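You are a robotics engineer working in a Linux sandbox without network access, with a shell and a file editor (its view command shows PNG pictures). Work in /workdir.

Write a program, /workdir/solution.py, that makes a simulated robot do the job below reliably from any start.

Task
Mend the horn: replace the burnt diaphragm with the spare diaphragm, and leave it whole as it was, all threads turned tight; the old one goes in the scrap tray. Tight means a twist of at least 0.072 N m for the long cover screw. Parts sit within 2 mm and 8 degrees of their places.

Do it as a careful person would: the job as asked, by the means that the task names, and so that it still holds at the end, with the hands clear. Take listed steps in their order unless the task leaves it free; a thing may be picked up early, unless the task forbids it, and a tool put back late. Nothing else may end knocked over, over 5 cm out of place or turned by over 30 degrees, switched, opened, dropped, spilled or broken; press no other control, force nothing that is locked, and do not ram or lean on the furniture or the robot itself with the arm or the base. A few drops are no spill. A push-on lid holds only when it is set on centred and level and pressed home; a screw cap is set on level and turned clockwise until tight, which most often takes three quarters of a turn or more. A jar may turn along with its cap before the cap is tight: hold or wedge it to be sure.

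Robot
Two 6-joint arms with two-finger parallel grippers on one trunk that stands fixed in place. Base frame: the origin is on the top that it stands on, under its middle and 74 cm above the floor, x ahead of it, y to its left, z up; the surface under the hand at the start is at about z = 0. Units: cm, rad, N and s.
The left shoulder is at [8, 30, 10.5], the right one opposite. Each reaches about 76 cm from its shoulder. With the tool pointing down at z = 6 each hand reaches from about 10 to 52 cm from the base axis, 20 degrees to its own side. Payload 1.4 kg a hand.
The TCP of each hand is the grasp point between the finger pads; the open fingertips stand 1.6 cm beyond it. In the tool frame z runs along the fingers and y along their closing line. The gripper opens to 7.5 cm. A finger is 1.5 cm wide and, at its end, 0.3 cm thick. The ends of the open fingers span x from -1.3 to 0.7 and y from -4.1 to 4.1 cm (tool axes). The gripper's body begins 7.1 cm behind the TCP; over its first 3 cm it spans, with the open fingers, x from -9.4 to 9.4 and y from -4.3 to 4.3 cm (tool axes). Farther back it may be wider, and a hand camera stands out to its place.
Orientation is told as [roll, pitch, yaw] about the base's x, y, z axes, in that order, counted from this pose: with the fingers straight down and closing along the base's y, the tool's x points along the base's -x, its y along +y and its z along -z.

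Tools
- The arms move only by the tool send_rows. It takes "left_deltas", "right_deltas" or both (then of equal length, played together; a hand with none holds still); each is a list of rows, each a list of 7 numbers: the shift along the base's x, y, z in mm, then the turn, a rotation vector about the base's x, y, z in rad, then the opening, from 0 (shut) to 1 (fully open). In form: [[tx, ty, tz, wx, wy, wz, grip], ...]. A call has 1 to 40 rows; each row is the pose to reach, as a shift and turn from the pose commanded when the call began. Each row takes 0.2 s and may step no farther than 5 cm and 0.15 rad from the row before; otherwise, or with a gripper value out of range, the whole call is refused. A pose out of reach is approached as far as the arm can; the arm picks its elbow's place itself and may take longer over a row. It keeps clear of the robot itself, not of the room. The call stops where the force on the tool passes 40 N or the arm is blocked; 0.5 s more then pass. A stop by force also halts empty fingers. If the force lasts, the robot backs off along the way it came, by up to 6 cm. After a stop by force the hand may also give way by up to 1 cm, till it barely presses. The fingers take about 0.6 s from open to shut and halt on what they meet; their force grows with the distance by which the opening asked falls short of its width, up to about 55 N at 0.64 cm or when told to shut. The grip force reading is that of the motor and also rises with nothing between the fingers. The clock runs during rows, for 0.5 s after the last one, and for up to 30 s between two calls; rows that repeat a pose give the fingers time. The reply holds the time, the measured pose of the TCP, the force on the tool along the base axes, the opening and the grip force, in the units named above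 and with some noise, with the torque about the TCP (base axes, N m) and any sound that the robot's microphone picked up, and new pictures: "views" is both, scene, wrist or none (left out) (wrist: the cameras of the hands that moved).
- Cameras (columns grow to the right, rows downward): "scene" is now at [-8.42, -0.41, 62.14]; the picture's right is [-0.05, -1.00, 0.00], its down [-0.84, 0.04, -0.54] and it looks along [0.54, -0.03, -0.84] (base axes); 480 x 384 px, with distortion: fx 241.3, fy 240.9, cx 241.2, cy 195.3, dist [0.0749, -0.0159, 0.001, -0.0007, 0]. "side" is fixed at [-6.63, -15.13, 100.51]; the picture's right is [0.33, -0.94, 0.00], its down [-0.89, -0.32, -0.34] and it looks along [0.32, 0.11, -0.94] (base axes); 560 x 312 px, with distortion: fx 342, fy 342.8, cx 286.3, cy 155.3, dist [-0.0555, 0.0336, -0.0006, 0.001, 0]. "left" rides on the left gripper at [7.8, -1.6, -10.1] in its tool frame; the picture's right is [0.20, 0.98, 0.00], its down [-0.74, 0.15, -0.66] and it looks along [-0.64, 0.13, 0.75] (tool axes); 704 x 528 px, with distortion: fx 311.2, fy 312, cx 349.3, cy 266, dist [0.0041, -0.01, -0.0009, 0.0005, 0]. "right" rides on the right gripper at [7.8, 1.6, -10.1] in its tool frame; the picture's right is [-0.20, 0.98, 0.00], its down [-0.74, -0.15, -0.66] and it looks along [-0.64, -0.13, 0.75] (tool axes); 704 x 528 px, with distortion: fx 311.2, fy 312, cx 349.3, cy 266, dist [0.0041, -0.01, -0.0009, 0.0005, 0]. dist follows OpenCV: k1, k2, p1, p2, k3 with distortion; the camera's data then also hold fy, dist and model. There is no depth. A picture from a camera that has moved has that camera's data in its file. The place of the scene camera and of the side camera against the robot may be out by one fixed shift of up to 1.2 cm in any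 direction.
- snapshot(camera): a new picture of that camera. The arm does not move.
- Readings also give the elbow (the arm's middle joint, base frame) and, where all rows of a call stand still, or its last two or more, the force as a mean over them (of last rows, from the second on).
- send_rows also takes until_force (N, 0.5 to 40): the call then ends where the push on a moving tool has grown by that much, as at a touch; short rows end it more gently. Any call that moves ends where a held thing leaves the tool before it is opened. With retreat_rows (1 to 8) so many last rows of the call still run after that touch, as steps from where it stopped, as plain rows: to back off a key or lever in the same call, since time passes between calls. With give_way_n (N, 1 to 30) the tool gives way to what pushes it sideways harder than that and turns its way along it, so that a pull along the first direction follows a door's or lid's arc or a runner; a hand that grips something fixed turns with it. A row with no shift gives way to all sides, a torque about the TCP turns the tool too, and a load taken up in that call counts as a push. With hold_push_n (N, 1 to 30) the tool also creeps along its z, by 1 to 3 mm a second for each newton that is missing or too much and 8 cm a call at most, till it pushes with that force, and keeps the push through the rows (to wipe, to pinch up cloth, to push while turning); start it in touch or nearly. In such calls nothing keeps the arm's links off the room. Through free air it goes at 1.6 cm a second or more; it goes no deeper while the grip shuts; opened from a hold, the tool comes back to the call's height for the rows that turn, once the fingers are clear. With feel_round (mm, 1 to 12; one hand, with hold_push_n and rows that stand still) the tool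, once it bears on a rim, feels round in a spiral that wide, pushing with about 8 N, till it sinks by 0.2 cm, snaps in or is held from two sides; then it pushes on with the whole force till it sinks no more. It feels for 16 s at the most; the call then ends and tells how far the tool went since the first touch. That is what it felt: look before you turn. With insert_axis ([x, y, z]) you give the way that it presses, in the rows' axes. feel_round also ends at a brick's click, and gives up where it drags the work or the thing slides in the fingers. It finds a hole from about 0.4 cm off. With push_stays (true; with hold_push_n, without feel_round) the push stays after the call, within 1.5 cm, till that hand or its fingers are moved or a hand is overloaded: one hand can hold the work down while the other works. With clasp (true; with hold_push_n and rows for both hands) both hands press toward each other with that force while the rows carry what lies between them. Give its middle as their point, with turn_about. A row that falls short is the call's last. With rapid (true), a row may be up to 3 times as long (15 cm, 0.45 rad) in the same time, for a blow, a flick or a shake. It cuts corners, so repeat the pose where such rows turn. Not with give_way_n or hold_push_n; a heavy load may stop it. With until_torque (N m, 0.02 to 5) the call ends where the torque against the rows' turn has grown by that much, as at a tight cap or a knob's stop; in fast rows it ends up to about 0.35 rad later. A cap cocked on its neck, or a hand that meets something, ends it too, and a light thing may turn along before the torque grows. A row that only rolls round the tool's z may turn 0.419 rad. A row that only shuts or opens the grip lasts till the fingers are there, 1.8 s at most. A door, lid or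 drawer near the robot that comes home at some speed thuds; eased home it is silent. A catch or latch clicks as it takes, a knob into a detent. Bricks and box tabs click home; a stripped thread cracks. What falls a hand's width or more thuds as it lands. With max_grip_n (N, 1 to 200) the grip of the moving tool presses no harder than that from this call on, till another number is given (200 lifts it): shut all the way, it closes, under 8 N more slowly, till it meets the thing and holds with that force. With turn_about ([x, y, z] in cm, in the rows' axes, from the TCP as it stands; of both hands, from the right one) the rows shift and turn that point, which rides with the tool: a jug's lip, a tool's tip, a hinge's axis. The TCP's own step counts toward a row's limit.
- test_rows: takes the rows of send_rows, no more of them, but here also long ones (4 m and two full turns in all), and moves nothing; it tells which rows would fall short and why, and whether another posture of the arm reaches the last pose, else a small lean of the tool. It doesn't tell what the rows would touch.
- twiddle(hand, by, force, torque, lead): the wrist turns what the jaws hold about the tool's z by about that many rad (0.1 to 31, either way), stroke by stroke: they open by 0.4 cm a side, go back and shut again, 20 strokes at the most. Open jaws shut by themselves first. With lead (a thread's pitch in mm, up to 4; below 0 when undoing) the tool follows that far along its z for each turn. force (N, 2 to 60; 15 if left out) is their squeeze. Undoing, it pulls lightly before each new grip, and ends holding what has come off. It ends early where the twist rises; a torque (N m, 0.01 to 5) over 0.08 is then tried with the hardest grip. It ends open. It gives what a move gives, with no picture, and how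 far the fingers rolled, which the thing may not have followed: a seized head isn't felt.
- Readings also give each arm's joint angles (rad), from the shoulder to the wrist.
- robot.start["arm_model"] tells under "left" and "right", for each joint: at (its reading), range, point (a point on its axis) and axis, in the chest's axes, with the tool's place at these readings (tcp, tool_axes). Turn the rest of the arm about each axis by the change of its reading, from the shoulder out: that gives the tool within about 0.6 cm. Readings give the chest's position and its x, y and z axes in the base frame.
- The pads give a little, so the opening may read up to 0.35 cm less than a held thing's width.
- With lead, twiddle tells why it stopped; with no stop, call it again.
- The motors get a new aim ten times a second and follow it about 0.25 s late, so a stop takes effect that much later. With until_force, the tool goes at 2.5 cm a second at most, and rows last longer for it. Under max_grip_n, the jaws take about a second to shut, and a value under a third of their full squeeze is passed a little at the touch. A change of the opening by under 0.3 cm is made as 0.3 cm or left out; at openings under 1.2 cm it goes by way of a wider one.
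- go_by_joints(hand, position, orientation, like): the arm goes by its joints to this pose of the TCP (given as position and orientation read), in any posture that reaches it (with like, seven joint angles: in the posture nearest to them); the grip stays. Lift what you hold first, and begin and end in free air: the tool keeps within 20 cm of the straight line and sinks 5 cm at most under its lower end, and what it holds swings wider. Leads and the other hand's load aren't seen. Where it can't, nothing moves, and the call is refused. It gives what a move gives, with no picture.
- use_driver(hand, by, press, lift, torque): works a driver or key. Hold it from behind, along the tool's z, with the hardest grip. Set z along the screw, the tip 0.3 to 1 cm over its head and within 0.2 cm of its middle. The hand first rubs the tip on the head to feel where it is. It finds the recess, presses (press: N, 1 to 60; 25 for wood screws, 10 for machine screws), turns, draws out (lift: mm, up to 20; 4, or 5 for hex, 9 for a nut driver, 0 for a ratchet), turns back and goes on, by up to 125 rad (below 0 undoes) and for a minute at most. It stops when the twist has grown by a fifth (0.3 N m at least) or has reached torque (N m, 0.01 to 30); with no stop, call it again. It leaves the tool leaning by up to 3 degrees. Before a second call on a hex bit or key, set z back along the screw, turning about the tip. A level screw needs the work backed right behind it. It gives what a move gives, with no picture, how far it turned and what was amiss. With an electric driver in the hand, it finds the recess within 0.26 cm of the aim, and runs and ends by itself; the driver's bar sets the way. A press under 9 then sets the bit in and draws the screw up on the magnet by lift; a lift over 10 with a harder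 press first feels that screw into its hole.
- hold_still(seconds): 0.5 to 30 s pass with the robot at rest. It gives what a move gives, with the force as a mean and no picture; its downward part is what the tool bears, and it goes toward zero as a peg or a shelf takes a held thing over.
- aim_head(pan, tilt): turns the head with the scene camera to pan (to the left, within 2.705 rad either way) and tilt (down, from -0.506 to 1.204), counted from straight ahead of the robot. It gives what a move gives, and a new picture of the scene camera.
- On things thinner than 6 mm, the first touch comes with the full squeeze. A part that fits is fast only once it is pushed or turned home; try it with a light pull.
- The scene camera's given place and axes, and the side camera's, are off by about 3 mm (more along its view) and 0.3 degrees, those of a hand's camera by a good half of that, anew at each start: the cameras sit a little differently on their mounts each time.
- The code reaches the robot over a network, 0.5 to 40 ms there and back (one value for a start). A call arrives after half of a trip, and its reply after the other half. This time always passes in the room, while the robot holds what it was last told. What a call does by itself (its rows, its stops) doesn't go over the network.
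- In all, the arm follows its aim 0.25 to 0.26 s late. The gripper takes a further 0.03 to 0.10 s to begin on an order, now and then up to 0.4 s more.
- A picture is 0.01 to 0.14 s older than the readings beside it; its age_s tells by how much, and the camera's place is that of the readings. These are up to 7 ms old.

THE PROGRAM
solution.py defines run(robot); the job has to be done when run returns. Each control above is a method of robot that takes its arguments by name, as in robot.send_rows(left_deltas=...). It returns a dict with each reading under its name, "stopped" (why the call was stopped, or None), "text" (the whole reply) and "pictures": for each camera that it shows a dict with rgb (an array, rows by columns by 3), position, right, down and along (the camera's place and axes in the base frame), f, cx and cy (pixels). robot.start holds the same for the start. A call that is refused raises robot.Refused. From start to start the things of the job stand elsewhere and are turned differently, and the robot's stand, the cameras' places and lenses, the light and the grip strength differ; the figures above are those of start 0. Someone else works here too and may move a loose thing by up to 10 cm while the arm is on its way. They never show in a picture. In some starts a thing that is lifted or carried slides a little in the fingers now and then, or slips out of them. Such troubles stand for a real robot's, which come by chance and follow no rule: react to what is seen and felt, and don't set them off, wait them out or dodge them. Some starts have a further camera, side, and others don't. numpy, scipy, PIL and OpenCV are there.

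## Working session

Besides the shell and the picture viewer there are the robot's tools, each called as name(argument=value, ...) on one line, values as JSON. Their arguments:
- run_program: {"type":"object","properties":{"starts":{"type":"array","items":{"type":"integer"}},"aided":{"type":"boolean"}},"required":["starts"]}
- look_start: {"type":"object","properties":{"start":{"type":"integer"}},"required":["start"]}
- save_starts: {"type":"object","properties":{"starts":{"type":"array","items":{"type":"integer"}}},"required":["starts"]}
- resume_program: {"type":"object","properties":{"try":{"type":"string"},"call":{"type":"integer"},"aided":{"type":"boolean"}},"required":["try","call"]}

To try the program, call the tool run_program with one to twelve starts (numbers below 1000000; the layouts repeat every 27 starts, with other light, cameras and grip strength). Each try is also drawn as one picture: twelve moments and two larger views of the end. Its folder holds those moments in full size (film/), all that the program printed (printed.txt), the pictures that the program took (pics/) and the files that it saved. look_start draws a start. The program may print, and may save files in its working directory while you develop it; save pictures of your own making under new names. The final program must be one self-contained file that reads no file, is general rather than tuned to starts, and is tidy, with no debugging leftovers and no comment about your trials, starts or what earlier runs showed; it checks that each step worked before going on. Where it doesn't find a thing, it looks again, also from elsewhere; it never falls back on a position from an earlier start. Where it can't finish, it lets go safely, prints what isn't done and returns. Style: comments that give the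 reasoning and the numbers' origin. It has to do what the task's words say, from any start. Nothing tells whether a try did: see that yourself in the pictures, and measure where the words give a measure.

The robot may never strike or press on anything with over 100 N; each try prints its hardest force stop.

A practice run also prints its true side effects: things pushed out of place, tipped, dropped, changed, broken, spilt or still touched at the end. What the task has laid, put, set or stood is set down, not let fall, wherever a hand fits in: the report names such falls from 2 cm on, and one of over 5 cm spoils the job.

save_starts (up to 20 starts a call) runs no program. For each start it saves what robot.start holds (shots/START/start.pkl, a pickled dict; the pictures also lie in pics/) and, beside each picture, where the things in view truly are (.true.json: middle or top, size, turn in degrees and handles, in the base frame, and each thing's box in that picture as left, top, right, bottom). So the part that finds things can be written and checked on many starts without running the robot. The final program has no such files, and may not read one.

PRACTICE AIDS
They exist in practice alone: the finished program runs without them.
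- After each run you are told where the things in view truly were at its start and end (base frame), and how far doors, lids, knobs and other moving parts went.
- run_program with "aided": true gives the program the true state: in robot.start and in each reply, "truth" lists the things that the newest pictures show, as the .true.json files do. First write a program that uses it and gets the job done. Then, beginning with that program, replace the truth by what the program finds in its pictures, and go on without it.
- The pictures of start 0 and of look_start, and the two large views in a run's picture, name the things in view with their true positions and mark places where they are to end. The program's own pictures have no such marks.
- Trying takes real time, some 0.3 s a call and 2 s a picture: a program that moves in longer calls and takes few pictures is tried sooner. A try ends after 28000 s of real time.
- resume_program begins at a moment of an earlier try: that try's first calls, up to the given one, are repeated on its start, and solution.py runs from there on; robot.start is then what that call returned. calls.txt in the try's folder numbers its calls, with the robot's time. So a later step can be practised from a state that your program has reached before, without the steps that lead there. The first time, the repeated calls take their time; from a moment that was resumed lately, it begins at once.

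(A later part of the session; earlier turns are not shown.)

View /workdir/v/a.png

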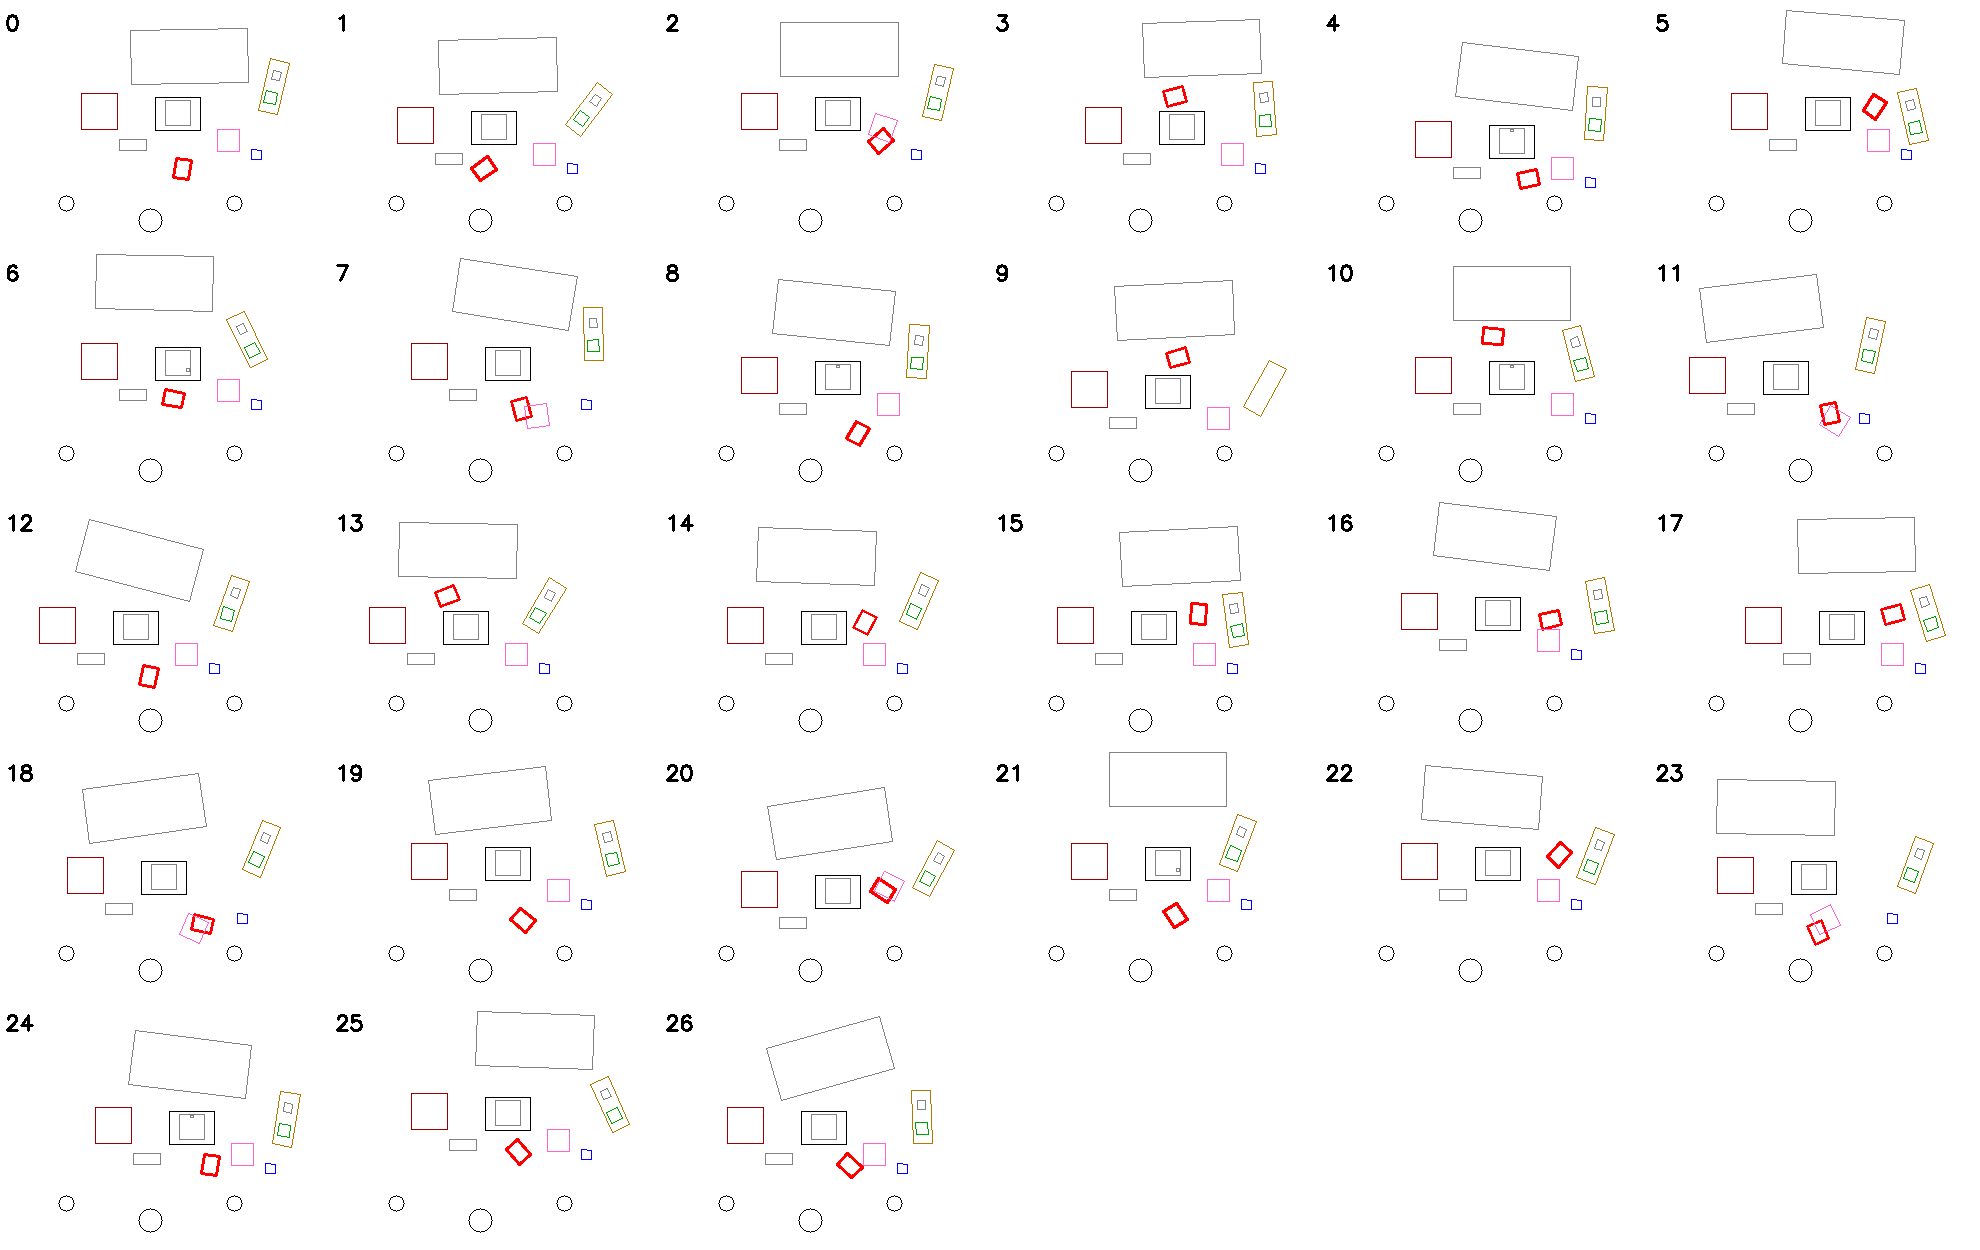

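```bash
cd /workdir; ls; ls src dev runs; cat src/a_head.py; cat src/b_vision.py
```

```text
dev
pics
runs
shots
solution.py
src
start0
v
dev:
__pycache__
base.py
build.py
cal0.pkl
cam.py
ex.py
exj.py
fing.py
finger0.pkl
fit.py
kin.py
lib.py
mont.py
steps.py
t1.py
t10.py
t11.py
t12.py
t13.py
t14.py
t2.py
t3.py
t4.py
t5.py
t6.py
t7.py
t8.py
t9.py

runs:
003_start0
004_start0
005_start0
006_start0
007_start0
008_start0
009_start0
010_start0
011_start0
012_start0
013_start0
014_start0
015_start0
016_start0
017_start0
018_start0

src:
a_head.py
b_vision.py
c_arm.py
d_models.py
import itertools

import cv2
import numpy as np


# ---------------------------------------------------------------- geometry
# Poses are 4 x 4 matrices; lengths are in cm and angles in rad throughout.

UP = np.array([0., 0., 1.])


def rot(w):
    return cv2.Rodrigues(np.array(w, float))[0]


def rotvec(R):
    sine = np.array([R[2, 1] - R[1, 2], R[0, 2] - R[2, 0], R[1, 0] - R[0, 1]]) / 2
    size = np.linalg.norm(sine)
    angle = np.arctan2(size, (np.trace(R) - 1) / 2)
    return sine * angle / max(size, 1e-12) if angle < 3 else cv2.Rodrigues(np.array(R))[0].ravel()


def frame(R=np.eye(3), p=(0, 0, 0)):
    T = np.eye(4)
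    T[:3, :3], T[:3, 3] = R, p
    return T


def shift(x=0., y=0., z=0.):
    return frame(p=(x, y, z))


def upright(p, yaw=0.):
    return frame(rot(yaw * UP), p)


def inv(T):
    return frame(T[:3, :3].T, -T[:3, :3].T @ T[:3, 3])


def apply(T, points):
    return np.asarray(points, float) @ T[:3, :3].T + T[:3, 3]


def nudge(T, d):
    """T shifted by d[:3] and turned by d[3:], both in its own axes."""
    return T @ frame(rot(d[3:]), d[:3])


def gap(A, B):
    """The nudge that takes A to B."""
    D = inv(A) @ B
    return np.r_[D[:3, 3], rotvec(D[:3, :3])]


def blend(A, B, share):
    return nudge(A, share * gap(A, B))


def yaw_of(T):
    return np.arctan2(T[1, 0], T[0, 0])


def wrap(angle):
    return (angle + np.pi) % (2 * np.pi) - np.pi


def hand_pose(p, heading, tilt):
    """TCP at p, closing line level, fingers leaning by tilt from straight down toward heading."""
    return frame(rot(heading * UP) @ rot([0, -tilt, 0]) @ np.diag([-1., 1., -1.]), p)


# ---------------------------------------------------------------- pictures

class View:
    """One picture with its lens. Colours are kept as (brightness, blueness, redness)."""

    def __init__(self, picture):
        self.focal = np.array([picture['f'], picture.get('fy', picture['f'])])
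        self.centre = np.array([picture['cx'], picture['cy']])
        self.dist = np.array(picture.get('dist', np.zeros(5)), float)
        u, _, vt = np.linalg.svd(np.array([picture[k] for k in ('right', 'down', 'along')], float).T)
        self.pose = frame(u @ vt, picture['position'])
        self.rgb = picture['rgb'].astype(np.float32)
        r, g, b = np.moveaxis(self.rgb, 2, 0)
        self.colour = cv2.GaussianBlur(np.dstack([.3 * r + .5 * g + .2 * b, b - (r + g) / 2, r - g]), (0, 0), .7)
        self.light = cv2.blur(self.colour[..., 0], (9, 9))
        self.hidden = np.zeros(r.shape, bool)

    def pixel(self, points):
        """Pixels of points in the camera's axes (OpenCV's lens model)."""
        a, b = np.moveaxis(points[..., :2] / np.maximum(points[..., 2:], .1), -1, 0)
        k1, k2, p1, p2, k3 = self.dist
        r2 = np.minimum(a * a + b * b, 3.)
        k = 1 + r2 * (k1 + r2 * (k2 + r2 * k3))
        return np.stack([a * k + 2 * p1 * a * b + p2 * (r2 + 2 * a * a),
                         b * k + p1 * (r2 + 2 * b * b) + 2 * p2 * a * b], -1) * self.focal + self.centre

    def ray(self, pixels):
        pixels = np.asarray(pixels, float)
        ray = np.concatenate([(pixels - self.centre) / self.focal, np.ones_like(pixels[..., :1])], -1)
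        for _ in range(6):
            ray[..., :2] += (pixels - self.pixel(ray)) / self.focal
        return ray

    def shows(self, pixels, border=4):
        rows, columns = self.hidden.shape
        u, v = np.round(pixels).astype(int).T
        inside = (u >= border) & (v >= border) & (u < columns - border) & (v < rows - border)
        return inside & ~self.hidden[v.clip(0, rows - 1), u.clip(0, columns - 1)]

    def sample(self, pixels):
        pixels = pixels.astype(np.float32)
        return cv2.remap(self.colour, pixels[..., 0], pixels[..., 1], cv2.INTER_LINEAR,
                         borderMode=cv2.BORDER_REPLICATE)


# Mean and spread of each material's (brightness, blueness, redness), read off the pictures.
MATERIALS = {
    'table': ((150, -30, 6), (40, 11, 4)), 'black': ((30, -2, 0), (12, 5, 4)),
    'steel': ((115, -15, 3), (40, 22, 6)), 'blue': ((55, 50, -22), (22, 14, 9)),
    'red': ((85, -45, 110), (30, 20, 25)), 'wood': ((105, -54, 28), (30, 12, 6)),
    'chrome': ((120, -8, 0), (60, 12, 6)), 'grey': ((55, -2, 0), (14, 6, 4)),
    'gold': ((95, -50, 12), (50, 20, 10)), 'white': ((165, -20, 3), (35, 12, 6)),
    'green': ((65, -15, -50), (22, 12, 14)), 'pink': ((150, -10, 55), (35, 12, 12))}
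MEAN, SPREAD = np.array(list(MATERIALS.values()), float).transpose(1, 0, 2)


def line_points(a, b, step):
    """Points along a line, each with the line's direction: rows of six."""
    length = np.linalg.norm(b - a)
    shares = np.linspace(0, 1, int(length / step) + 3)[1:-1, None]
    return np.c_[a + shares * (b - a), 0 * shares + (b - a) / length]


def grazing(eye, centre, radius):
    """The two directions from a circle's centre to where lines from eye touch it."""
    away = eye - centre
    swing = np.arccos(min(1, radius / np.linalg.norm(away)))
    return [np.array([np.cos(a), np.sin(a)]) for a in np.arctan2(away[1], away[0]) + np.array([swing, -swing])]


def slab(eye, rays, low, high):
    a, b = (low - eye) / rays, (high - eye) / rays
    return np.minimum(a, b), np.maximum(a, b)


class Box:
    """A box between x, y and z limits whose edges are rounded by fillet.

    Outline points lie step apart and keep trim away from the corners; with step 0 it only hides things.
    """

    def __init__(self, material, x, y, z, fillet=0., trim=0., step=.3):
        self.material = list(MATERIALS).index(material)
        limits = np.array([(-e, e) if np.isscalar(e) else e for e in (x, y, z)], float)
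        self.middle, self.core = limits.mean(1), np.ptp(limits, axis=1) / 2 - fillet
        self.fillet, self.trim, self.step = fillet, trim, step
        self.faces = np.eye(3)
        if fillet:
            slants = [[np.cos(a), np.sin(a), 0] for a in np.pi / 8 * np.array([1, 2, 3, 5, 6, 7])]
            self.faces = np.vstack([self.faces] + [np.roll(slants, k, axis=1) for k in range(3)])

    def hit(self, eye, rays):
        """How far along each ray it is met; inf where it is missed."""
        half = abs(self.faces) @ self.core + self.fillet
        enter, leave = slab(self.faces @ (eye - self.middle), rays @ self.faces.T, -half, half)
        enter, leave = enter.max(1), leave.min(1)
        return np.where((enter < leave) & (enter > 0), enter, np.inf)

    def outline(self, eye):
        parts = [np.zeros((0, 6))]
        for k, signs in itertools.product(range(3 if self.step else 0), itertools.product((1, -1), repeat=2)):
            others = [(k + 1) % 3, (k + 2) % 3]
            corner = self.core[others] * signs
            outs = grazing((eye - self.middle)[others], corner, self.fillet) if self.fillet else [np.zeros(2)]
            for out in outs:
                if (out * signs >= 0).all() and self.core[k] > self.trim:
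                    a, b = [np.roll([end * (self.core[k] - self.trim), *(corner + self.fillet * out)], k)
                            for end in (-1, 1)]
                    parts.append(line_points(self.middle + a, self.middle + b, self.step))
        return np.vstack(parts)

    def distance(self, points):
        beyond = abs(points - self.middle) - self.core
        return np.linalg.norm(np.maximum(beyond, 0), axis=1) + np.minimum(beyond.max(1), 0) - self.fillet


class Drum:
    """An upright cylinder, or with a bore a tube.

    edges names those that show as sharp lines: top, bottom, sides, inner top (i), inner bottom (j).
    """

    def __init__(self, material, radius, z, at=(0, 0), bore=0., edges='tbs', step=.3):
        self.material = list(MATERIALS).index(material)
        self.radius, self.z, self.at = radius, z, np.array(at, float)
        self.bore, self.edges, self.step = bore, edges, step

    def hit(self, eye, rays):
        def within(radius):
            o, d = eye[:2] - self.at, rays[:, :2]
            a, b = (d * d).sum(1), d @ o
            root = b * b - a * (o @ o - radius ** 2)
            half = np.sqrt(np.maximum(root, 0))
            return np.where(root > 0, (-b - half) / a, np.inf), np.where(root > 0, (half - b) / a, -np.inf)

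        (a, b), (c, d) = slab(eye[2], rays[:, 2], *self.z), within(self.radius)
        enter, leave = np.maximum(a, c), np.minimum(b, d)
        if self.bore:
            a, b = within(self.bore)
            enter = np.where((enter > a) & (enter < b), b, enter)
        return np.where((enter < leave) & (enter > 0), enter, np.inf)

    def outline(self, eye):
        parts, (low, high) = [np.zeros((0, 6))], self.z
        for name, radius, z in (('t', self.radius, high), ('b', self.radius, low),
                                ('i', self.bore, high), ('j', self.bore, low)):
            if name in self.edges:
                a = np.linspace(0, 2 * np.pi, max(16, int(2 * np.pi * radius / self.step)), endpoint=False)
                c, s = np.cos(a), np.sin(a)
                parts.append(np.c_[self.at + radius * np.c_[c, s], 0 * a + z, -s, c, 0 * a])
        for out in grazing(eye[:2], self.at, self.radius) if 's' in self.edges else []:
            foot = self.at + self.radius * out
            parts.append(line_points(np.r_[foot, low], np.r_[foot, high], self.step))
        return np.vstack(parts)

    def distance(self, points):
        beyond = np.c_[np.linalg.norm(points[:, :2] - self.at, axis=1) - self.radius,
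                       np.maximum(self.z[0] - points[:, 2], points[:, 2] - self.z[1])]
        return np.linalg.norm(np.maximum(beyond, 0), axis=1) + np.minimum(beyond.max(1), 0)


class Rod(Drum):
    """A thin shiny drum. It mirrors the room, so it is found by its width and not by its colour."""

    def __init__(self, radius, z):
        super().__init__('chrome', radius, z, edges='')


def cast(scene, rays):
    """Depth and material of the first solid on each ray; scene lists (solids, their pose in the camera)."""
    depth, material = np.full(len(rays), np.inf), np.zeros(len(rays), int)
    for solids, T in scene:
        eye, turned = inv(T)[:3, 3], rays @ T[:3, :3] + 1e-9
        for solid in solids:
            reach = solid.hit(eye, turned)
            material[reach < depth] = solid.material
            depth = np.minimum(depth, reach)
    return depth, material


class Edges:
    """The points of a model's outline that are in sight and have a change of colour across them."""

    def __init__(self, view, solids, T, others=()):
        rows = np.vstack([s.outline(inv(T)[:3, 3]) for s in solids])
        seen = apply(T, rows[:, :3])
        rows = rows[(seen[:, 2] > 2) & view.shows(view.pixel(seen))]
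        seen = apply(T, rows[:, :3])
        pixels = view.pixel(seen)
        along = view.pixel(apply(T, rows[:, :3] + .01 * rows[:, 3:])) - pixels
        normals = np.c_[-along[:, 1], along[:, 0]] / (np.linalg.norm(along, axis=1, keepdims=True) + 1e-9)
        # Rays 0.4 and 2 px to either side tell whether the edge is hidden, and what lies beside it.
        rays, across = seen / seen[:, 2:], np.c_[normals / view.focal, np.zeros(len(rows))]
        depth, material = cast([(solids, T), *others], np.vstack([rays + k * across for k in (.4, -.4, 2, -2)]))
        depth, material = depth.reshape(4, -1)[:2], material.reshape(4, -1)
        keep = (depth.max(0) > seen[:, 2] - .15) & (depth.min(0) > seen[:, 2] - .6)
        keep &= (material[0] == material[2]) & (material[1] == material[3])
        step = MEAN[material[0]] - MEAN[material[1]]
        weights = step / (SPREAD[material[0]] ** 2 + SPREAD[material[1]] ** 2)
        contrast = (weights * step).sum(1)
        keep &= contrast > 2
        self.points, self.pixels, self.normals = rows[keep, :3], pixels[keep], normals[keep]
        # The expected step scores 1; in shade, where all steps are smaller, they count for more.
        expected = (MEAN[material[0], 0] + MEAN[material[1], 0])[keep] / 2
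        light = view.light[tuple(np.round(self.pixels).astype(int).T[::-1])]
        self.weights = weights[keep] * (np.clip((expected + 25) / (light + 25), .8, 1.7) / contrast[keep])[:, None]


def match(view, pixels, normals, weights, reach):
    """For each point the nearby picture edge along its normal, and how much it is trusted (0 to 1)."""
    offsets = np.arange(-reach, reach + .01, .5)
    across, along = normals[:, None], np.c_[normals[:, 1], -normals[:, 0]][:, None]
    at = pixels[:, None] + offsets[:, None] * across
    step = sum(view.sample(at + k * along + 1.2 * across) - view.sample(at + k * along - 1.2 * across)
               for k in (-1.5, 0, 1.5)) / 3
    strength = (step * weights[:, None]).sum(2)
    before, here, after = strength[:, :-2], strength[:, 1:-1], strength[:, 2:]
    score = np.where((here >= before) & (here > after),
                     np.minimum(here, .6) * (1 - .5 * (offsets[1:-1] / reach) ** 2), -1)
    best = np.arange(len(pixels)), score.argmax(1)
    bend = np.minimum(before[best] - 2 * here[best] + after[best], -1e-6)
    offset = offsets[1:-1][best[1]] + .25 * (before[best] - after[best]) / bend
    trust = np.where(score[best] > 0, np.clip((here[best] - .1) / .3, 0, 1), 0)
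    return pixels + np.where(trust > 0, offset, 0)[:, None] * normals, trust


def match_rod(view, rod, T, others, reach):
    """Points on a rod's axis, their normals and places in the picture, and how much these are trusted."""
    points = np.outer(np.arange(*rod.z, .2)[1:], UP)
    seen = apply(T, points)
    pixels = view.pixel(seen)
    along = (pixels[-1] - pixels[0]) / np.linalg.norm(pixels[-1] - pixels[0])
    normal = np.array([-along[1], along[0]])
    half = np.linalg.norm(view.pixel(seen + rod.radius * np.cross(T[:3, 2], seen) /
                                     np.linalg.norm(np.cross(T[:3, 2], seen), axis=1, keepdims=True)) - pixels, axis=1)
    offsets, across = np.arange(-reach, reach + .01, .25), np.arange(-reach - 12, reach + 12, .5)
    at = pixels[:, None] + across[:, None] * normal
    change = sum(view.sample(at + k * along + .5 * normal) - view.sample(at + k * along - .5 * normal)
                 for k in (-2, 0, 2)) / 3
    # The rod is a band in which the colour keeps changing, with calm on both sides.
    busy = 1 - np.exp(-((change * [1, 1.5, 2]) ** 2).sum(2) / SAT ** 2)
    beyond = abs(across - offsets[:, None]) - half[:, None, None] - OUT
    score = (busy[:, None] * -np.sin(np.pi * np.clip(beyond / WID, -1, 1))).sum(2)
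    free = view.shows(pixels - 5 * normal) & view.shows(pixels + 5 * normal)
    free &= cast(others, seen / seen[:, 2:])[0] > seen[:, 2]
    score = cv2.blur(score * free[:, None], (1, 11))
    trust = np.clip(score.max(1) / 3, 0, 1) * free
    return points, np.tile(normal, (len(points), 1)), pixels + offsets[score.argmax(1), None] * normal, trust
SAT,OUT,WID=4,1.5,4

def best_shift(view, edges, reach):
    """The shift in the picture, of up to reach pixels, at which the whole outline fits best."""
    smooth = cv2.GaussianBlur(view.colour, (0, 0), 1.8)
    slopes = [cv2.Sobel(smooth, -1, dx, 1 - dx) * .6 * ~view.hidden[..., None] for dx in (1, 0)]
    gx, gy = [np.pad(g, ((reach, reach), (reach, reach), (0, 0))) for g in slopes]
    some = slice(None, None, max(1, len(edges.pixels) // 200))
    score = 0
    for (u, v), (nx, ny), w in zip(np.round(edges.pixels[some]).astype(int), edges.normals[some], edges.weights[some]):
        window = np.s_[v:v + 2 * reach + 1:2, u:u + 2 * reach + 1:2]
        score = score + np.clip((gx[window] * nx + gy[window] * ny) @ w, -.15, .45)
    row, column = np.unravel_index(score.argmax(), score.shape)
    return np.array([2. * column - reach, 2. * row - reach])


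def pixel_slopes(view, T, points, normals):
    """How far each point moves along its normal in the picture for each of the six nudges of T."""
    seen = apply(T, points)
    base = view.pixel(seen)
    g = np.stack([((view.pixel(seen + 1e-3 * axis) - base) * normals).sum(1) * 1e3 for axis in T[:3, :3].T], 1)
    return base, np.c_[g, np.cross(points, g)]


class Fit:
    """The pose of a model in the camera that puts its outline on the picture's edges.

    guess and doubt (its covariance) are what is known beforehand. share is the part of the outline
    that ends within a pixel of an edge, count the number of such points.
    """
    # Neighbouring points err alike, so each counts as a measurement good to 0.8 px only.
    NOISE = .8

    def __init__(self, view, solids, guess, doubt, others=(), start=None):
        self.pose, self.doubt, self.share, self.count = guess if start is None else start, doubt, 0., 0
        known = np.linalg.inv(doubt)
        edges = Edges(view, solids, self.pose, others)
        if len(edges.points) < 12:
            return
        _, J = pixel_slopes(view, self.pose, edges.points, edges.normals)
        unsure = 3 * np.sqrt(((J @ doubt) * J).sum(1).max())
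        if unsure > 9 and start is None:
            wanted = edges.normals @ best_shift(view, edges, int(min(unsure, 70)))
            self.pose = nudge(guess, np.linalg.solve(J.T @ J / 50 + known, J.T @ wanted / 50))
        for reach in (9, 7, 5, 4, 3, 2.5, 2.5)[0 if unsure > 5 else 2:]:
            edges = Edges(view, solids, self.pose, others)
            if len(edges.points) < 12:
                return
            found = [(edges.points, edges.normals, *match(view, edges.pixels, edges.normals, edges.weights, reach))]
            found += [match_rod(view, solid, self.pose, others, reach) for solid in solids if isinstance(solid, Rod)]
            points, normals, aims, trust = (np.concatenate(part) for part in zip(*found))
            for _ in range(3):
                pixels, J = pixel_slopes(view, self.pose, points, normals)
                miss = ((aims - pixels) * normals).sum(1)
                weight = trust / (1 + (4 * miss / reach) ** 2) ** 2 / (self.NOISE * reach / 2.5) ** 2
                info = J.T @ (J * weight[:, None]) + known
                self.pose = nudge(self.pose, np.linalg.solve(
                    info, J.T @ (weight * miss) + known @ gap(self.pose, guess)))
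        self.good, self.points = (trust > .3) & (abs(miss) < 1), points
        self.doubt, self.count = np.linalg.inv(info), int(self.good.sum())
        self.share = self.good[:len(edges.points)].mean()


# The two fingers as a hand camera sees them: corners in the right tool's axes, y counted from the
# finger's inner face (measured from the pictures). The left hand is the mirror image.
FINGER_OUTLINES = (
    np.array([[-4.93, -.22, -3.15], [-.7, -.01, 1.66], [.49, -.06, 1.87], [.64, -.28, 1.74],
              [.65, -.75, -1.02], [.57, -2.36, -4.7], [.42, -2.49, -6.74]]),
    np.array([[.58, 2.5, -6.1], [.61, 2.5, -5.22], [.63, .74, -1.02], [.63, .26, 1.78],
              [.39, .02, 2.05], [-1.08, -.04, 1.14], [-6.37, .3, -4.77]]))


def finger_outlines(mirror, width):
    return [(outline + [0, side * width / 2, 0]) * [1, mirror, 1] for side, outline in zip((-1, 1), FINGER_OUTLINES)]


def hide_gripper(view, mount, mirror, width):
    """Mark the part of a hand camera's picture that the gripper itself covers."""
    w = width / 2
    first, second = finger_outlines(mirror, width)
    slide = np.array([[.5, -2.5 - w, -6.7], [.6, 3.7 - w, -6.2], [-2, 3.7 - w, -6.2], [.6, 3.7 - w, -7.6],
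                      [.5, -2.5 - w, -7.2]]) * [1, mirror, 1]
    root = np.array([[.6, 2.5 + w, -6.1], [-6, 3.2 + w, -5.5], [-8, 3.2 + w, -7.2], [-8, w, -7.2],
                     [.6, w, -6.1]]) * [1, mirror, 1]
    body = np.array([[x, y, z] for x, z in ((.7, -7.4), (-8, -7), (2, -12)) for y in (4.4, -4.4)])
    mask = np.zeros(view.hidden.shape, np.uint8)
    for corners in (first, second, slide, body, np.vstack([first[[0, 5, 6]], slide[:1]]),
                    np.vstack([second[[0, 6]], root])):
        pixels = view.pixel(apply(inv(mount), corners)).round().astype(np.int32)
        cv2.fillPoly(mask, [pixels if corners is first or corners is second else cv2.convexHull(pixels)], 1)
    mask[470:, 150:560] = 1
    view.hidden = cv2.dilate(mask, cv2.getStructuringElement(cv2.MORPH_ELLIPSE, (11, 11))) > 0


def fit_mount(view, given, mirror, width):
    """Where the camera really sits in the tool's axes: a millimetre or two from the given place."""
    points, directions = [], []
    for outline in finger_outlines(mirror, width):
        for a, b in zip(outline, outline[1:]):
            length = np.linalg.norm(b - a)
            for share in np.linspace(0, 1, max(2, int(length / .15)) + 2)[1:-1]:
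                if (a + share * (b - a))[0] > -3:
                    points.append(apply(inv(given), a + share * (b - a)))
                    directions.append(given[:3, :3].T @ (b - a) / length)
    points, directions = np.array(points), np.array(directions)
    T, known = np.eye(4), np.diag(np.r_[[.2] * 3, [.004] * 3] ** -2)
    for reach in (10, 8, 6, 4, 3, 2.5, 2.5):
        pixels = view.pixel(apply(T, points))
        along = view.pixel(apply(T, points + .01 * directions)) - pixels
        normals = mirror * np.c_[-along[:, 1], along[:, 0]] / np.linalg.norm(along, axis=1, keepdims=True)
        aims, trust = match(view, pixels, normals, np.tile([1 / 90, 0, 0], (len(points), 1)), reach)
        for _ in range(3):
            pixels, J = pixel_slopes(view, T, points, normals)
            miss = ((aims - pixels) * normals).sum(1)
            weight = trust / (1 + (4 * miss / reach) ** 2) ** 2 / (reach / 2.5) ** 2
            T = nudge(T, np.linalg.solve(J.T @ (J * weight[:, None]) + known,
                                         J.T @ (weight * miss) + known @ gap(T, np.eye(4))))
    return given @ inv(T)
```

```bash
cd /workdir; cat src/c_arm.py; cat src/d_models.py
```

```text
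# ---------------------------------------------------------------- what is known of the arms and things

class GiveUp(Exception):
    """A step that can't be finished."""


class Belief:
    """One Kalman filter over the errors of both arms' readings and the poses of the things."""

    def __init__(self):
        self.members, self.cov = [], np.zeros((0, 0))

    def join(self, member, spread):
        """Take in a member with independent errors of that spread; gives its place in the filter."""
        place = slice(len(self.cov), len(self.cov) + len(spread))
        self.cov = np.pad(self.cov, (0, len(spread)))
        self.members.append(member)
        self.loosen(place, spread)
        return place

    def loosen(self, place, spread):
        self.cov[place, place] += np.diag(np.square(spread))

    def update(self, G, doubt, step, doubt_after):
        """Take in a fit that moved the six numbers G @ errors by step and narrowed their doubt."""
        gain = self.cov @ G.T @ np.linalg.inv(doubt)
        self.cov -= gain @ (doubt - doubt_after) @ gain.T
        self.cov = (self.cov + self.cov.T) / 2
        change = gain @ step
        for member in self.members:
            member.correct(change[member.place])


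def carried(A, B):
    """The matrix that turns a nudge of pose A into that of a pose B which rides on it."""
    D = inv(B) @ A
    R = D[:3, :3]
    return np.block([[R, np.cross(D[:3, 3], R.T).T], [np.zeros((3, 3)), R]])


class Thing:
    """A thing with its model. It stands in the room, or rides on a holder: a hand or another thing."""

    def __init__(self, belief, name, solids):
        self.belief, self.name, self.solids = belief, name, solids
        self.holder, self.local = None, None
        self.place = belief.join(self, np.zeros(6))

    @property
    def pose(self):
        return self.local if self.holder is None else self.holder.pose @ self.local

    def correct(self, change):
        if self.local is not None:
            self.local = nudge(self.local, change)

    def slopes(self):
        """The nudge of its pose for each error in the filter."""
        G = np.zeros((6, len(self.belief.cov)))
        G[:, self.place] = np.eye(6)
        return G if self.holder is None else G + carried(self.holder.pose, self.pose) @ self.holder.slopes()

    def put(self, pose, spread, holder=None):
        """Forget what was known: it is at pose, within spread of where its holder has it."""
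        self.holder, self.local = holder, pose if holder is None else inv(holder.pose) @ pose
        self.belief.cov[self.place], self.belief.cov[:, self.place] = 0, 0
        self.loosen(spread)

    def hand_to(self, holder):
        """From now on it rides on holder (None: it stands), from where it is believed to be."""
        pose, G = self.pose, self.slopes()
        if holder is not None:
            G = G - carried(holder.pose, pose) @ holder.slopes()
        F = np.eye(len(self.belief.cov))
        F[self.place] = G
        self.belief.cov = F @ self.belief.cov @ F.T
        self.holder, self.local = holder, pose if holder is None else inv(holder.pose) @ pose

    def loosen(self, spread):
        self.belief.loosen(self.place, spread)


# ---------------------------------------------------------------- the arms

class Arm:
    """One arm: where its hand truly is, and how to get it to a pose in spite of its soft joints."""

    # A joint moves only once its aim leads it by about this much (measured in small steps).
    PLAY = np.array([4, 11, 11, 7, 4, 5]) * 1e-3
    # Stiffness in N cm / rad, from how far each joint gives under the driver's weight.
    STIFFNESS = np.array([80, 80, 80, 10, 10, 10]) * 100.
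    COUNT = .0015       # a turn below this can't be told from none

    def __init__(self, robot, belief, side):
        self.robot, self.belief, self.side = robot, belief, side
        self.mirror = 1 if side == 'right' else -1
        model = robot.start['arm_model'][side]
        chest = frame(np.array(robot.start['chest axes']).T, robot.start['chest position'])
        self.joints = [k for k, axis in enumerate(model['axis']) if any(axis)]
        self.zero, self.limits, points, axes = (np.array(model[k], float)[self.joints]
                                                for k in ('at', 'range', 'point', 'axis'))
        self.points = apply(chest, points)
        self.axes = axes @ chest[:3, :3].T / np.linalg.norm(axes, axis=1, keepdims=True)
        u, _, vt = np.linalg.svd(np.array(model['tool_axes'], float).T)
        self.home = chest @ frame(u @ vt, model['tcp'])
        # Each joint truly stands at its reading + an offset + a share of its travel + a give under load.
        self.errors = np.zeros(18)
        self.place = belief.join(self, np.r_[[.015, .025, .025, .045, .045, .045], [.02] * 6, [5e-5] * 6])
        self.forces = {}        # name: (point in the tool's axes, force of the hand on it in the base's axes)
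        self.q = self.zero
        self.read(robot.start)
        self.opening, self.trim = min(1., self.width / 7.5), np.zeros(6)
        self.aim = self.q.copy()
        view = View(robot.start['pictures'][side])
        self.mount = fit_mount(view, inv(self.chain(self.q)[0]) @ view.pose, self.mirror, self.width)

    def read(self, reply):
        # The joints read in steps of 0.1 degree; the pose, read to 0.1 mm and 1 mrad, refines them.
        q = np.array(reply[self.side + '_joint angles'])[self.joints]
        roll, pitch, yaw = reply[self.side + '_orientation']
        turn = rot(yaw * UP) @ rot([0, pitch, 0]) @ rot([roll, 0, 0]) @ np.diag([-1., 1., -1.])
        T, J = self.chain(q)
        weight = np.r_[[.006] * 3, [.0004] * 3] ** -2
        miss = gap(T, frame(turn, reply[self.side + '_position']))
        q = q + np.linalg.solve(J.T * weight @ J + np.eye(6) / .0006 ** 2, J.T * weight @ miss)
        # What the error model leaves out grows with the way travelled.
        self.belief.loosen(self.place, np.r_[.004 * np.sqrt(abs(q - self.q)), np.zeros(12)])
        self.q, self.width, self.reply = q, reply[self.side + '_gripper_width'], reply

    def correct(self, change):
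        self.errors += change

    def chain(self, q):
        """The tool's pose at joint angles q, and its nudge for each joint's turn."""
        T, points, axes = np.eye(4), [], []
        for point, axis, turn in zip(self.points, self.axes, q - self.zero):
            points.append(apply(T, point))
            axes.append(T[:3, :3] @ axis)
            R = rot(axis * turn)
            T = T @ frame(R, point - R @ point)
        T = T @ self.home
        return T, np.vstack([(np.cross(axes, T[:3, 3] - points) @ T[:3, :3]).T, (axes @ T[:3, :3]).T])

    def torques(self, q):
        if not self.forces:
            return np.zeros(6)
        T, J = self.chain(q)
        local = [(point, T[:3, :3].T @ force) for point, force in self.forces.values()]
        return J.T @ sum(np.r_[force, np.cross(point, force)] for point, force in local)

    def terms(self, q):
        return np.array([np.ones(6), q - self.zero, self.torques(q)])

    def truly(self, q):
        return self.chain(q + (self.errors.reshape(3, 6) * self.terms(q)).sum(0))

    @property
    def pose(self):
        return self.truly(self.q)[0]

    def slopes(self):
        G = np.zeros((6, len(self.belief.cov)))
        J = self.truly(self.q)[1]
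        G[:, self.place] = np.hstack([J * term for term in self.terms(self.q)])
        return G

    def solve(self, goal, q=None):
        """The readings at which the hand truly is at goal, or None if it is out of reach."""
        q = self.q if q is None else q
        weight = np.r_[1, 1, 1, 20, 20, 20]
        for _ in range(30):
            T, J = self.truly(q)
            miss, J = gap(T, goal) * weight, J * weight[:, None]
            if np.linalg.norm(miss) < .003:
                return q
            step = np.linalg.solve(J.T @ J + .05 * np.eye(6), J.T @ miss)
            # 0.05 rad short of the limits leaves room for the aim to lead the joint.
            q = np.clip(q + step / max(1, abs(step).max() / .5), self.limits[:, 0] + .05, self.limits[:, 1] - .05)
        return None

    def strain(self, q):
        return self.torques(q) / self.STIFFNESS

    def send(self, aims, free=True, **options):
        """Play rows through these joint aims, then learn from where the joints have come to rest."""
        for first in range(0, len(aims), 40):
            base, before, rows = self.chain(self.aim)[0], self.q, []
            for aim in aims[first:first + 40]:
                T = self.chain(aim)[0]
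                rows.append([*(10 * (T[:3, 3] - base[:3, 3])), *rotvec(T[:3, :3] @ base[:3, :3].T), self.opening])
            self.read(self.robot.send_rows(**{self.side + '_deltas': np.array(rows).tolist()}, **options))
            self.aim = aim
            if self.reply['stopped']:
                return self.lose_aim()
        if free:
            # A joint that moved trails its aim by the play, one that stuck by no more than that.
            moved, lead = self.q - before, self.lead()
            self.trim += np.where(abs(moved) > 1.5 * self.COUNT, .5 * (lead - np.sign(moved) * self.PLAY),
                                  lead - np.clip(lead, -self.PLAY, self.PLAY))
        return True

    def lose_aim(self):
        self.aim = self.q + self.trim + self.strain(self.q)
        return False

    def lead(self):
        return self.aim - self.q - self.trim - self.strain(self.q)

    def aims_along(self, route):
        """Joint aims that lead the joints through route, each ahead by the play in its direction."""
        aims, lead, last = [], np.clip(self.lead(), -self.PLAY, self.PLAY), self.q
        for q in route:
            moves = abs(q - last) > self.COUNT / 2
            lead, last = np.where(moves, np.sign(q - last) * self.PLAY, lead), np.where(moves, q, last)
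            aims.append(last + lead + self.trim + self.strain(q))
        return aims

    def route(self, goals, pace=2.5):
        """Joint angles along straight lines through goals, pace cm apart; None if out of reach."""
        route, q, here = [], self.q, self.pose
        for goal in goals:
            way = gap(here, goal)
            rows = int(max(np.linalg.norm(way[:3]) / pace, np.linalg.norm(way[3:]) / (.04 * pace))) + 1
            for k in range(1, rows + 1):
                q = self.solve(blend(here, goal, k / rows), q)
                if q is None:
                    return None
                route.append(q)
            here = goal
        return route

    def go(self, *goals, pace=2.5, free=True):
        route = self.route(goals, pace)
        if route is None:
            raise GiveUp(f'the {self.side} hand can not reach {goals[-1][:3, 3].round(1)}')
        return self.send(self.aims_along(route), free)

    def settle(self, goal, point=(0, 0, 0), within=(.07, .07, .12), turn=.012, tries=12):
        """Correct till a point (tool axes) is within those bounds (base axes) of its place at goal.

        Each joint that is moved lands a reading step or two off, and more if it has to turn back,
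        so of all sets of joints the one is moved that promises the smallest miss.
        """
        scale = 1 / np.r_[within, [turn] * 3]
        for attempt in range(tries + 1):
            T, J = self.truly(self.q)
            turned = np.kron(np.eye(2), T[:3, :3]) * scale[:, None]
            J = turned @ carried(T, T @ shift(*point)) @ J
            miss = turned @ gap(T @ shift(*point), goal @ shift(*point))
            if abs(miss).max() < 1 or attempt == tries:
                return abs(miss).max() < 1
            lead, options = self.lead(), []
            for chosen in list(itertools.product((0, 1), repeat=6))[1:]:
                A = J * chosen
                step = np.linalg.solve(A.T @ A + np.eye(6) / .03 ** 2, A.T @ miss)
                slack = abs(np.sign(step) * self.PLAY - lead)
                scatter = (A ** 2).sum(0) @ (.5 * self.COUNT + .06 * slack) ** 2
                options.append((np.sum((miss - A @ step) ** 2) + scatter, chosen, step))
            _, chosen, step = min(options)
            self.send([self.aim + chosen * (.85 * step + np.sign(step) * self.PLAY - lead)])

    def dip(self, rise, point=(0, 0, 0), free=False):
        """Raise or lower a point (tool axes) by the shoulder alone.

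        The shoulder is level with the work, so this is a plumb move, and as the other joints
        stay stuck it has none of their sideways scatter.
        """
        T, J = self.truly(self.q)
        slope = T[2, :3] @ (carried(T, T @ shift(*point)) @ J)[:3, 1]
        turn = rise / slope
        rows = np.linspace(0, turn, int(abs(rise) / .25) + 2)[1:] + np.sign(turn) * self.PLAY[1]
        slack = self.aim - np.clip(self.lead(), -self.PLAY, self.PLAY)
        return self.send([slack + np.eye(6)[1] * row for row in rows], free)

    def shake(self):
        """A dying wiggle that leaves every joint in the middle of its play."""
        aim = self.aim - np.clip(self.lead(), -self.PLAY, self.PLAY)
        self.send([aim + self.PLAY * k * (-1) ** round(8 * k) for k in np.arange(2, -.01, -.125)], free=False)
        self.trim += self.lead()

    def grip(self, width, **options):
        self.opening = float(np.clip(width / 7.5, 0, 1))
        self.send([self.aim] * 3, free=False, **options)

    def view(self):
        view = View(self.robot.snapshot(camera=self.side)['pictures'][self.side])
        hide_gripper(view, self.mount, self.mirror, self.width)
        view.pose = self.pose @ self.mount
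        return view


# ---------------------------------------------------------------- models
# Sizes were measured from pictures taken all round each thing.

# The horn: origin on the table under its axis, x toward the far screw, red dot toward -y.
PLATE = 7.8
BOLTS = [4.1 * np.array([np.cos(a), np.sin(a)]) for a in np.radians([0, 120, -120])]
HORN = [Box('black', 6, 8, (0, .4), trim=1, step=.5),
        Drum('black', 4.8, (0, 1.6), edges=''), Drum('black', 3., (0, 4.8), edges=''),
        Drum('steel', 5., (4.8, 5.4)), Drum('black', 5.2, (5.4, 7)), Drum('steel', 5., (7, PLATE)),
        Drum('red', .36, (PLATE, PLATE + .01), (0, -4.46), edges='t', step=.15)]

# The cover: origin in the middle of its lower rim.
COVER = [Drum('blue', 3.91, (0, 2.41)), Drum('blue', 1.9, (2.2, 3.95)),
         *[Drum('blue', .7, (0, 2.5), at) for at in BOLTS],
         *[Drum('chrome', .42, (2.5, 2.82), at, edges='') for at in BOLTS]]

# The driver: origin at its tip, z up the shaft, the bar's green end toward +y.
def driver_model(p):
    return [Box('green', p['half'], p['half'], (p['body0'], p['top']), fillet=p['corner']),
            Box('black', p['padx'], p['pady'], (p['pad0'], p['pad1']), step=.2),
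            Drum('black', p['nose'], (p['nose0'], p['body0']), edges='s', step=.15),
            Drum('black', p['chuck'], (8.6, p['nose0']), edges=''),
            Box('green', .4, (0, 3), (10., 10.8), step=0), Box('red', .4, (-3, 0), (10., 10.8), step=0),
            Rod(.3, (2.3, 8.6)), Rod(.27, (.5, 2.3))]
DRIVER_P = dict(half=2.09, top=22., body0=11.22, corner=.6, padx=2.11, pady=1.3, pad0=12.66, pad1=19.09, nose=1.43, nose0=9.6, chuck=1.)
DRIVER = driver_model(DRIVER_P)
# The tool block: origin on the table under its middle, x along it.
def block_model(p):
    return [Box('wood', p['x'], p['y'], (p['z0'], p['z1']), fillet=p['r'], step=.5)]
BLOCK_P = dict(x=9.5, y=3.5, z0=0., z1=7., r=0.)
BLOCK = block_model(BLOCK_P)
RING = [Drum('white', 2.7, (0, .9), bore=2.1, edges='tbsi', step=.2)]
DIAPHRAGM = [Drum('grey', 2.7, (0, 1.2), bore=1.8, step=.2), Drum('grey', 2., (1.2, 1.6), bore=1.8, edges='t', step=.2),
             Box('red', .5, (-3.5, -2.6), (.3, 1.2), step=.12), Box('steel', .5, (2.6, 3.5), (.3, 1.2), step=.12)]
BURNT = SPARE = DIAPHRAGM
```

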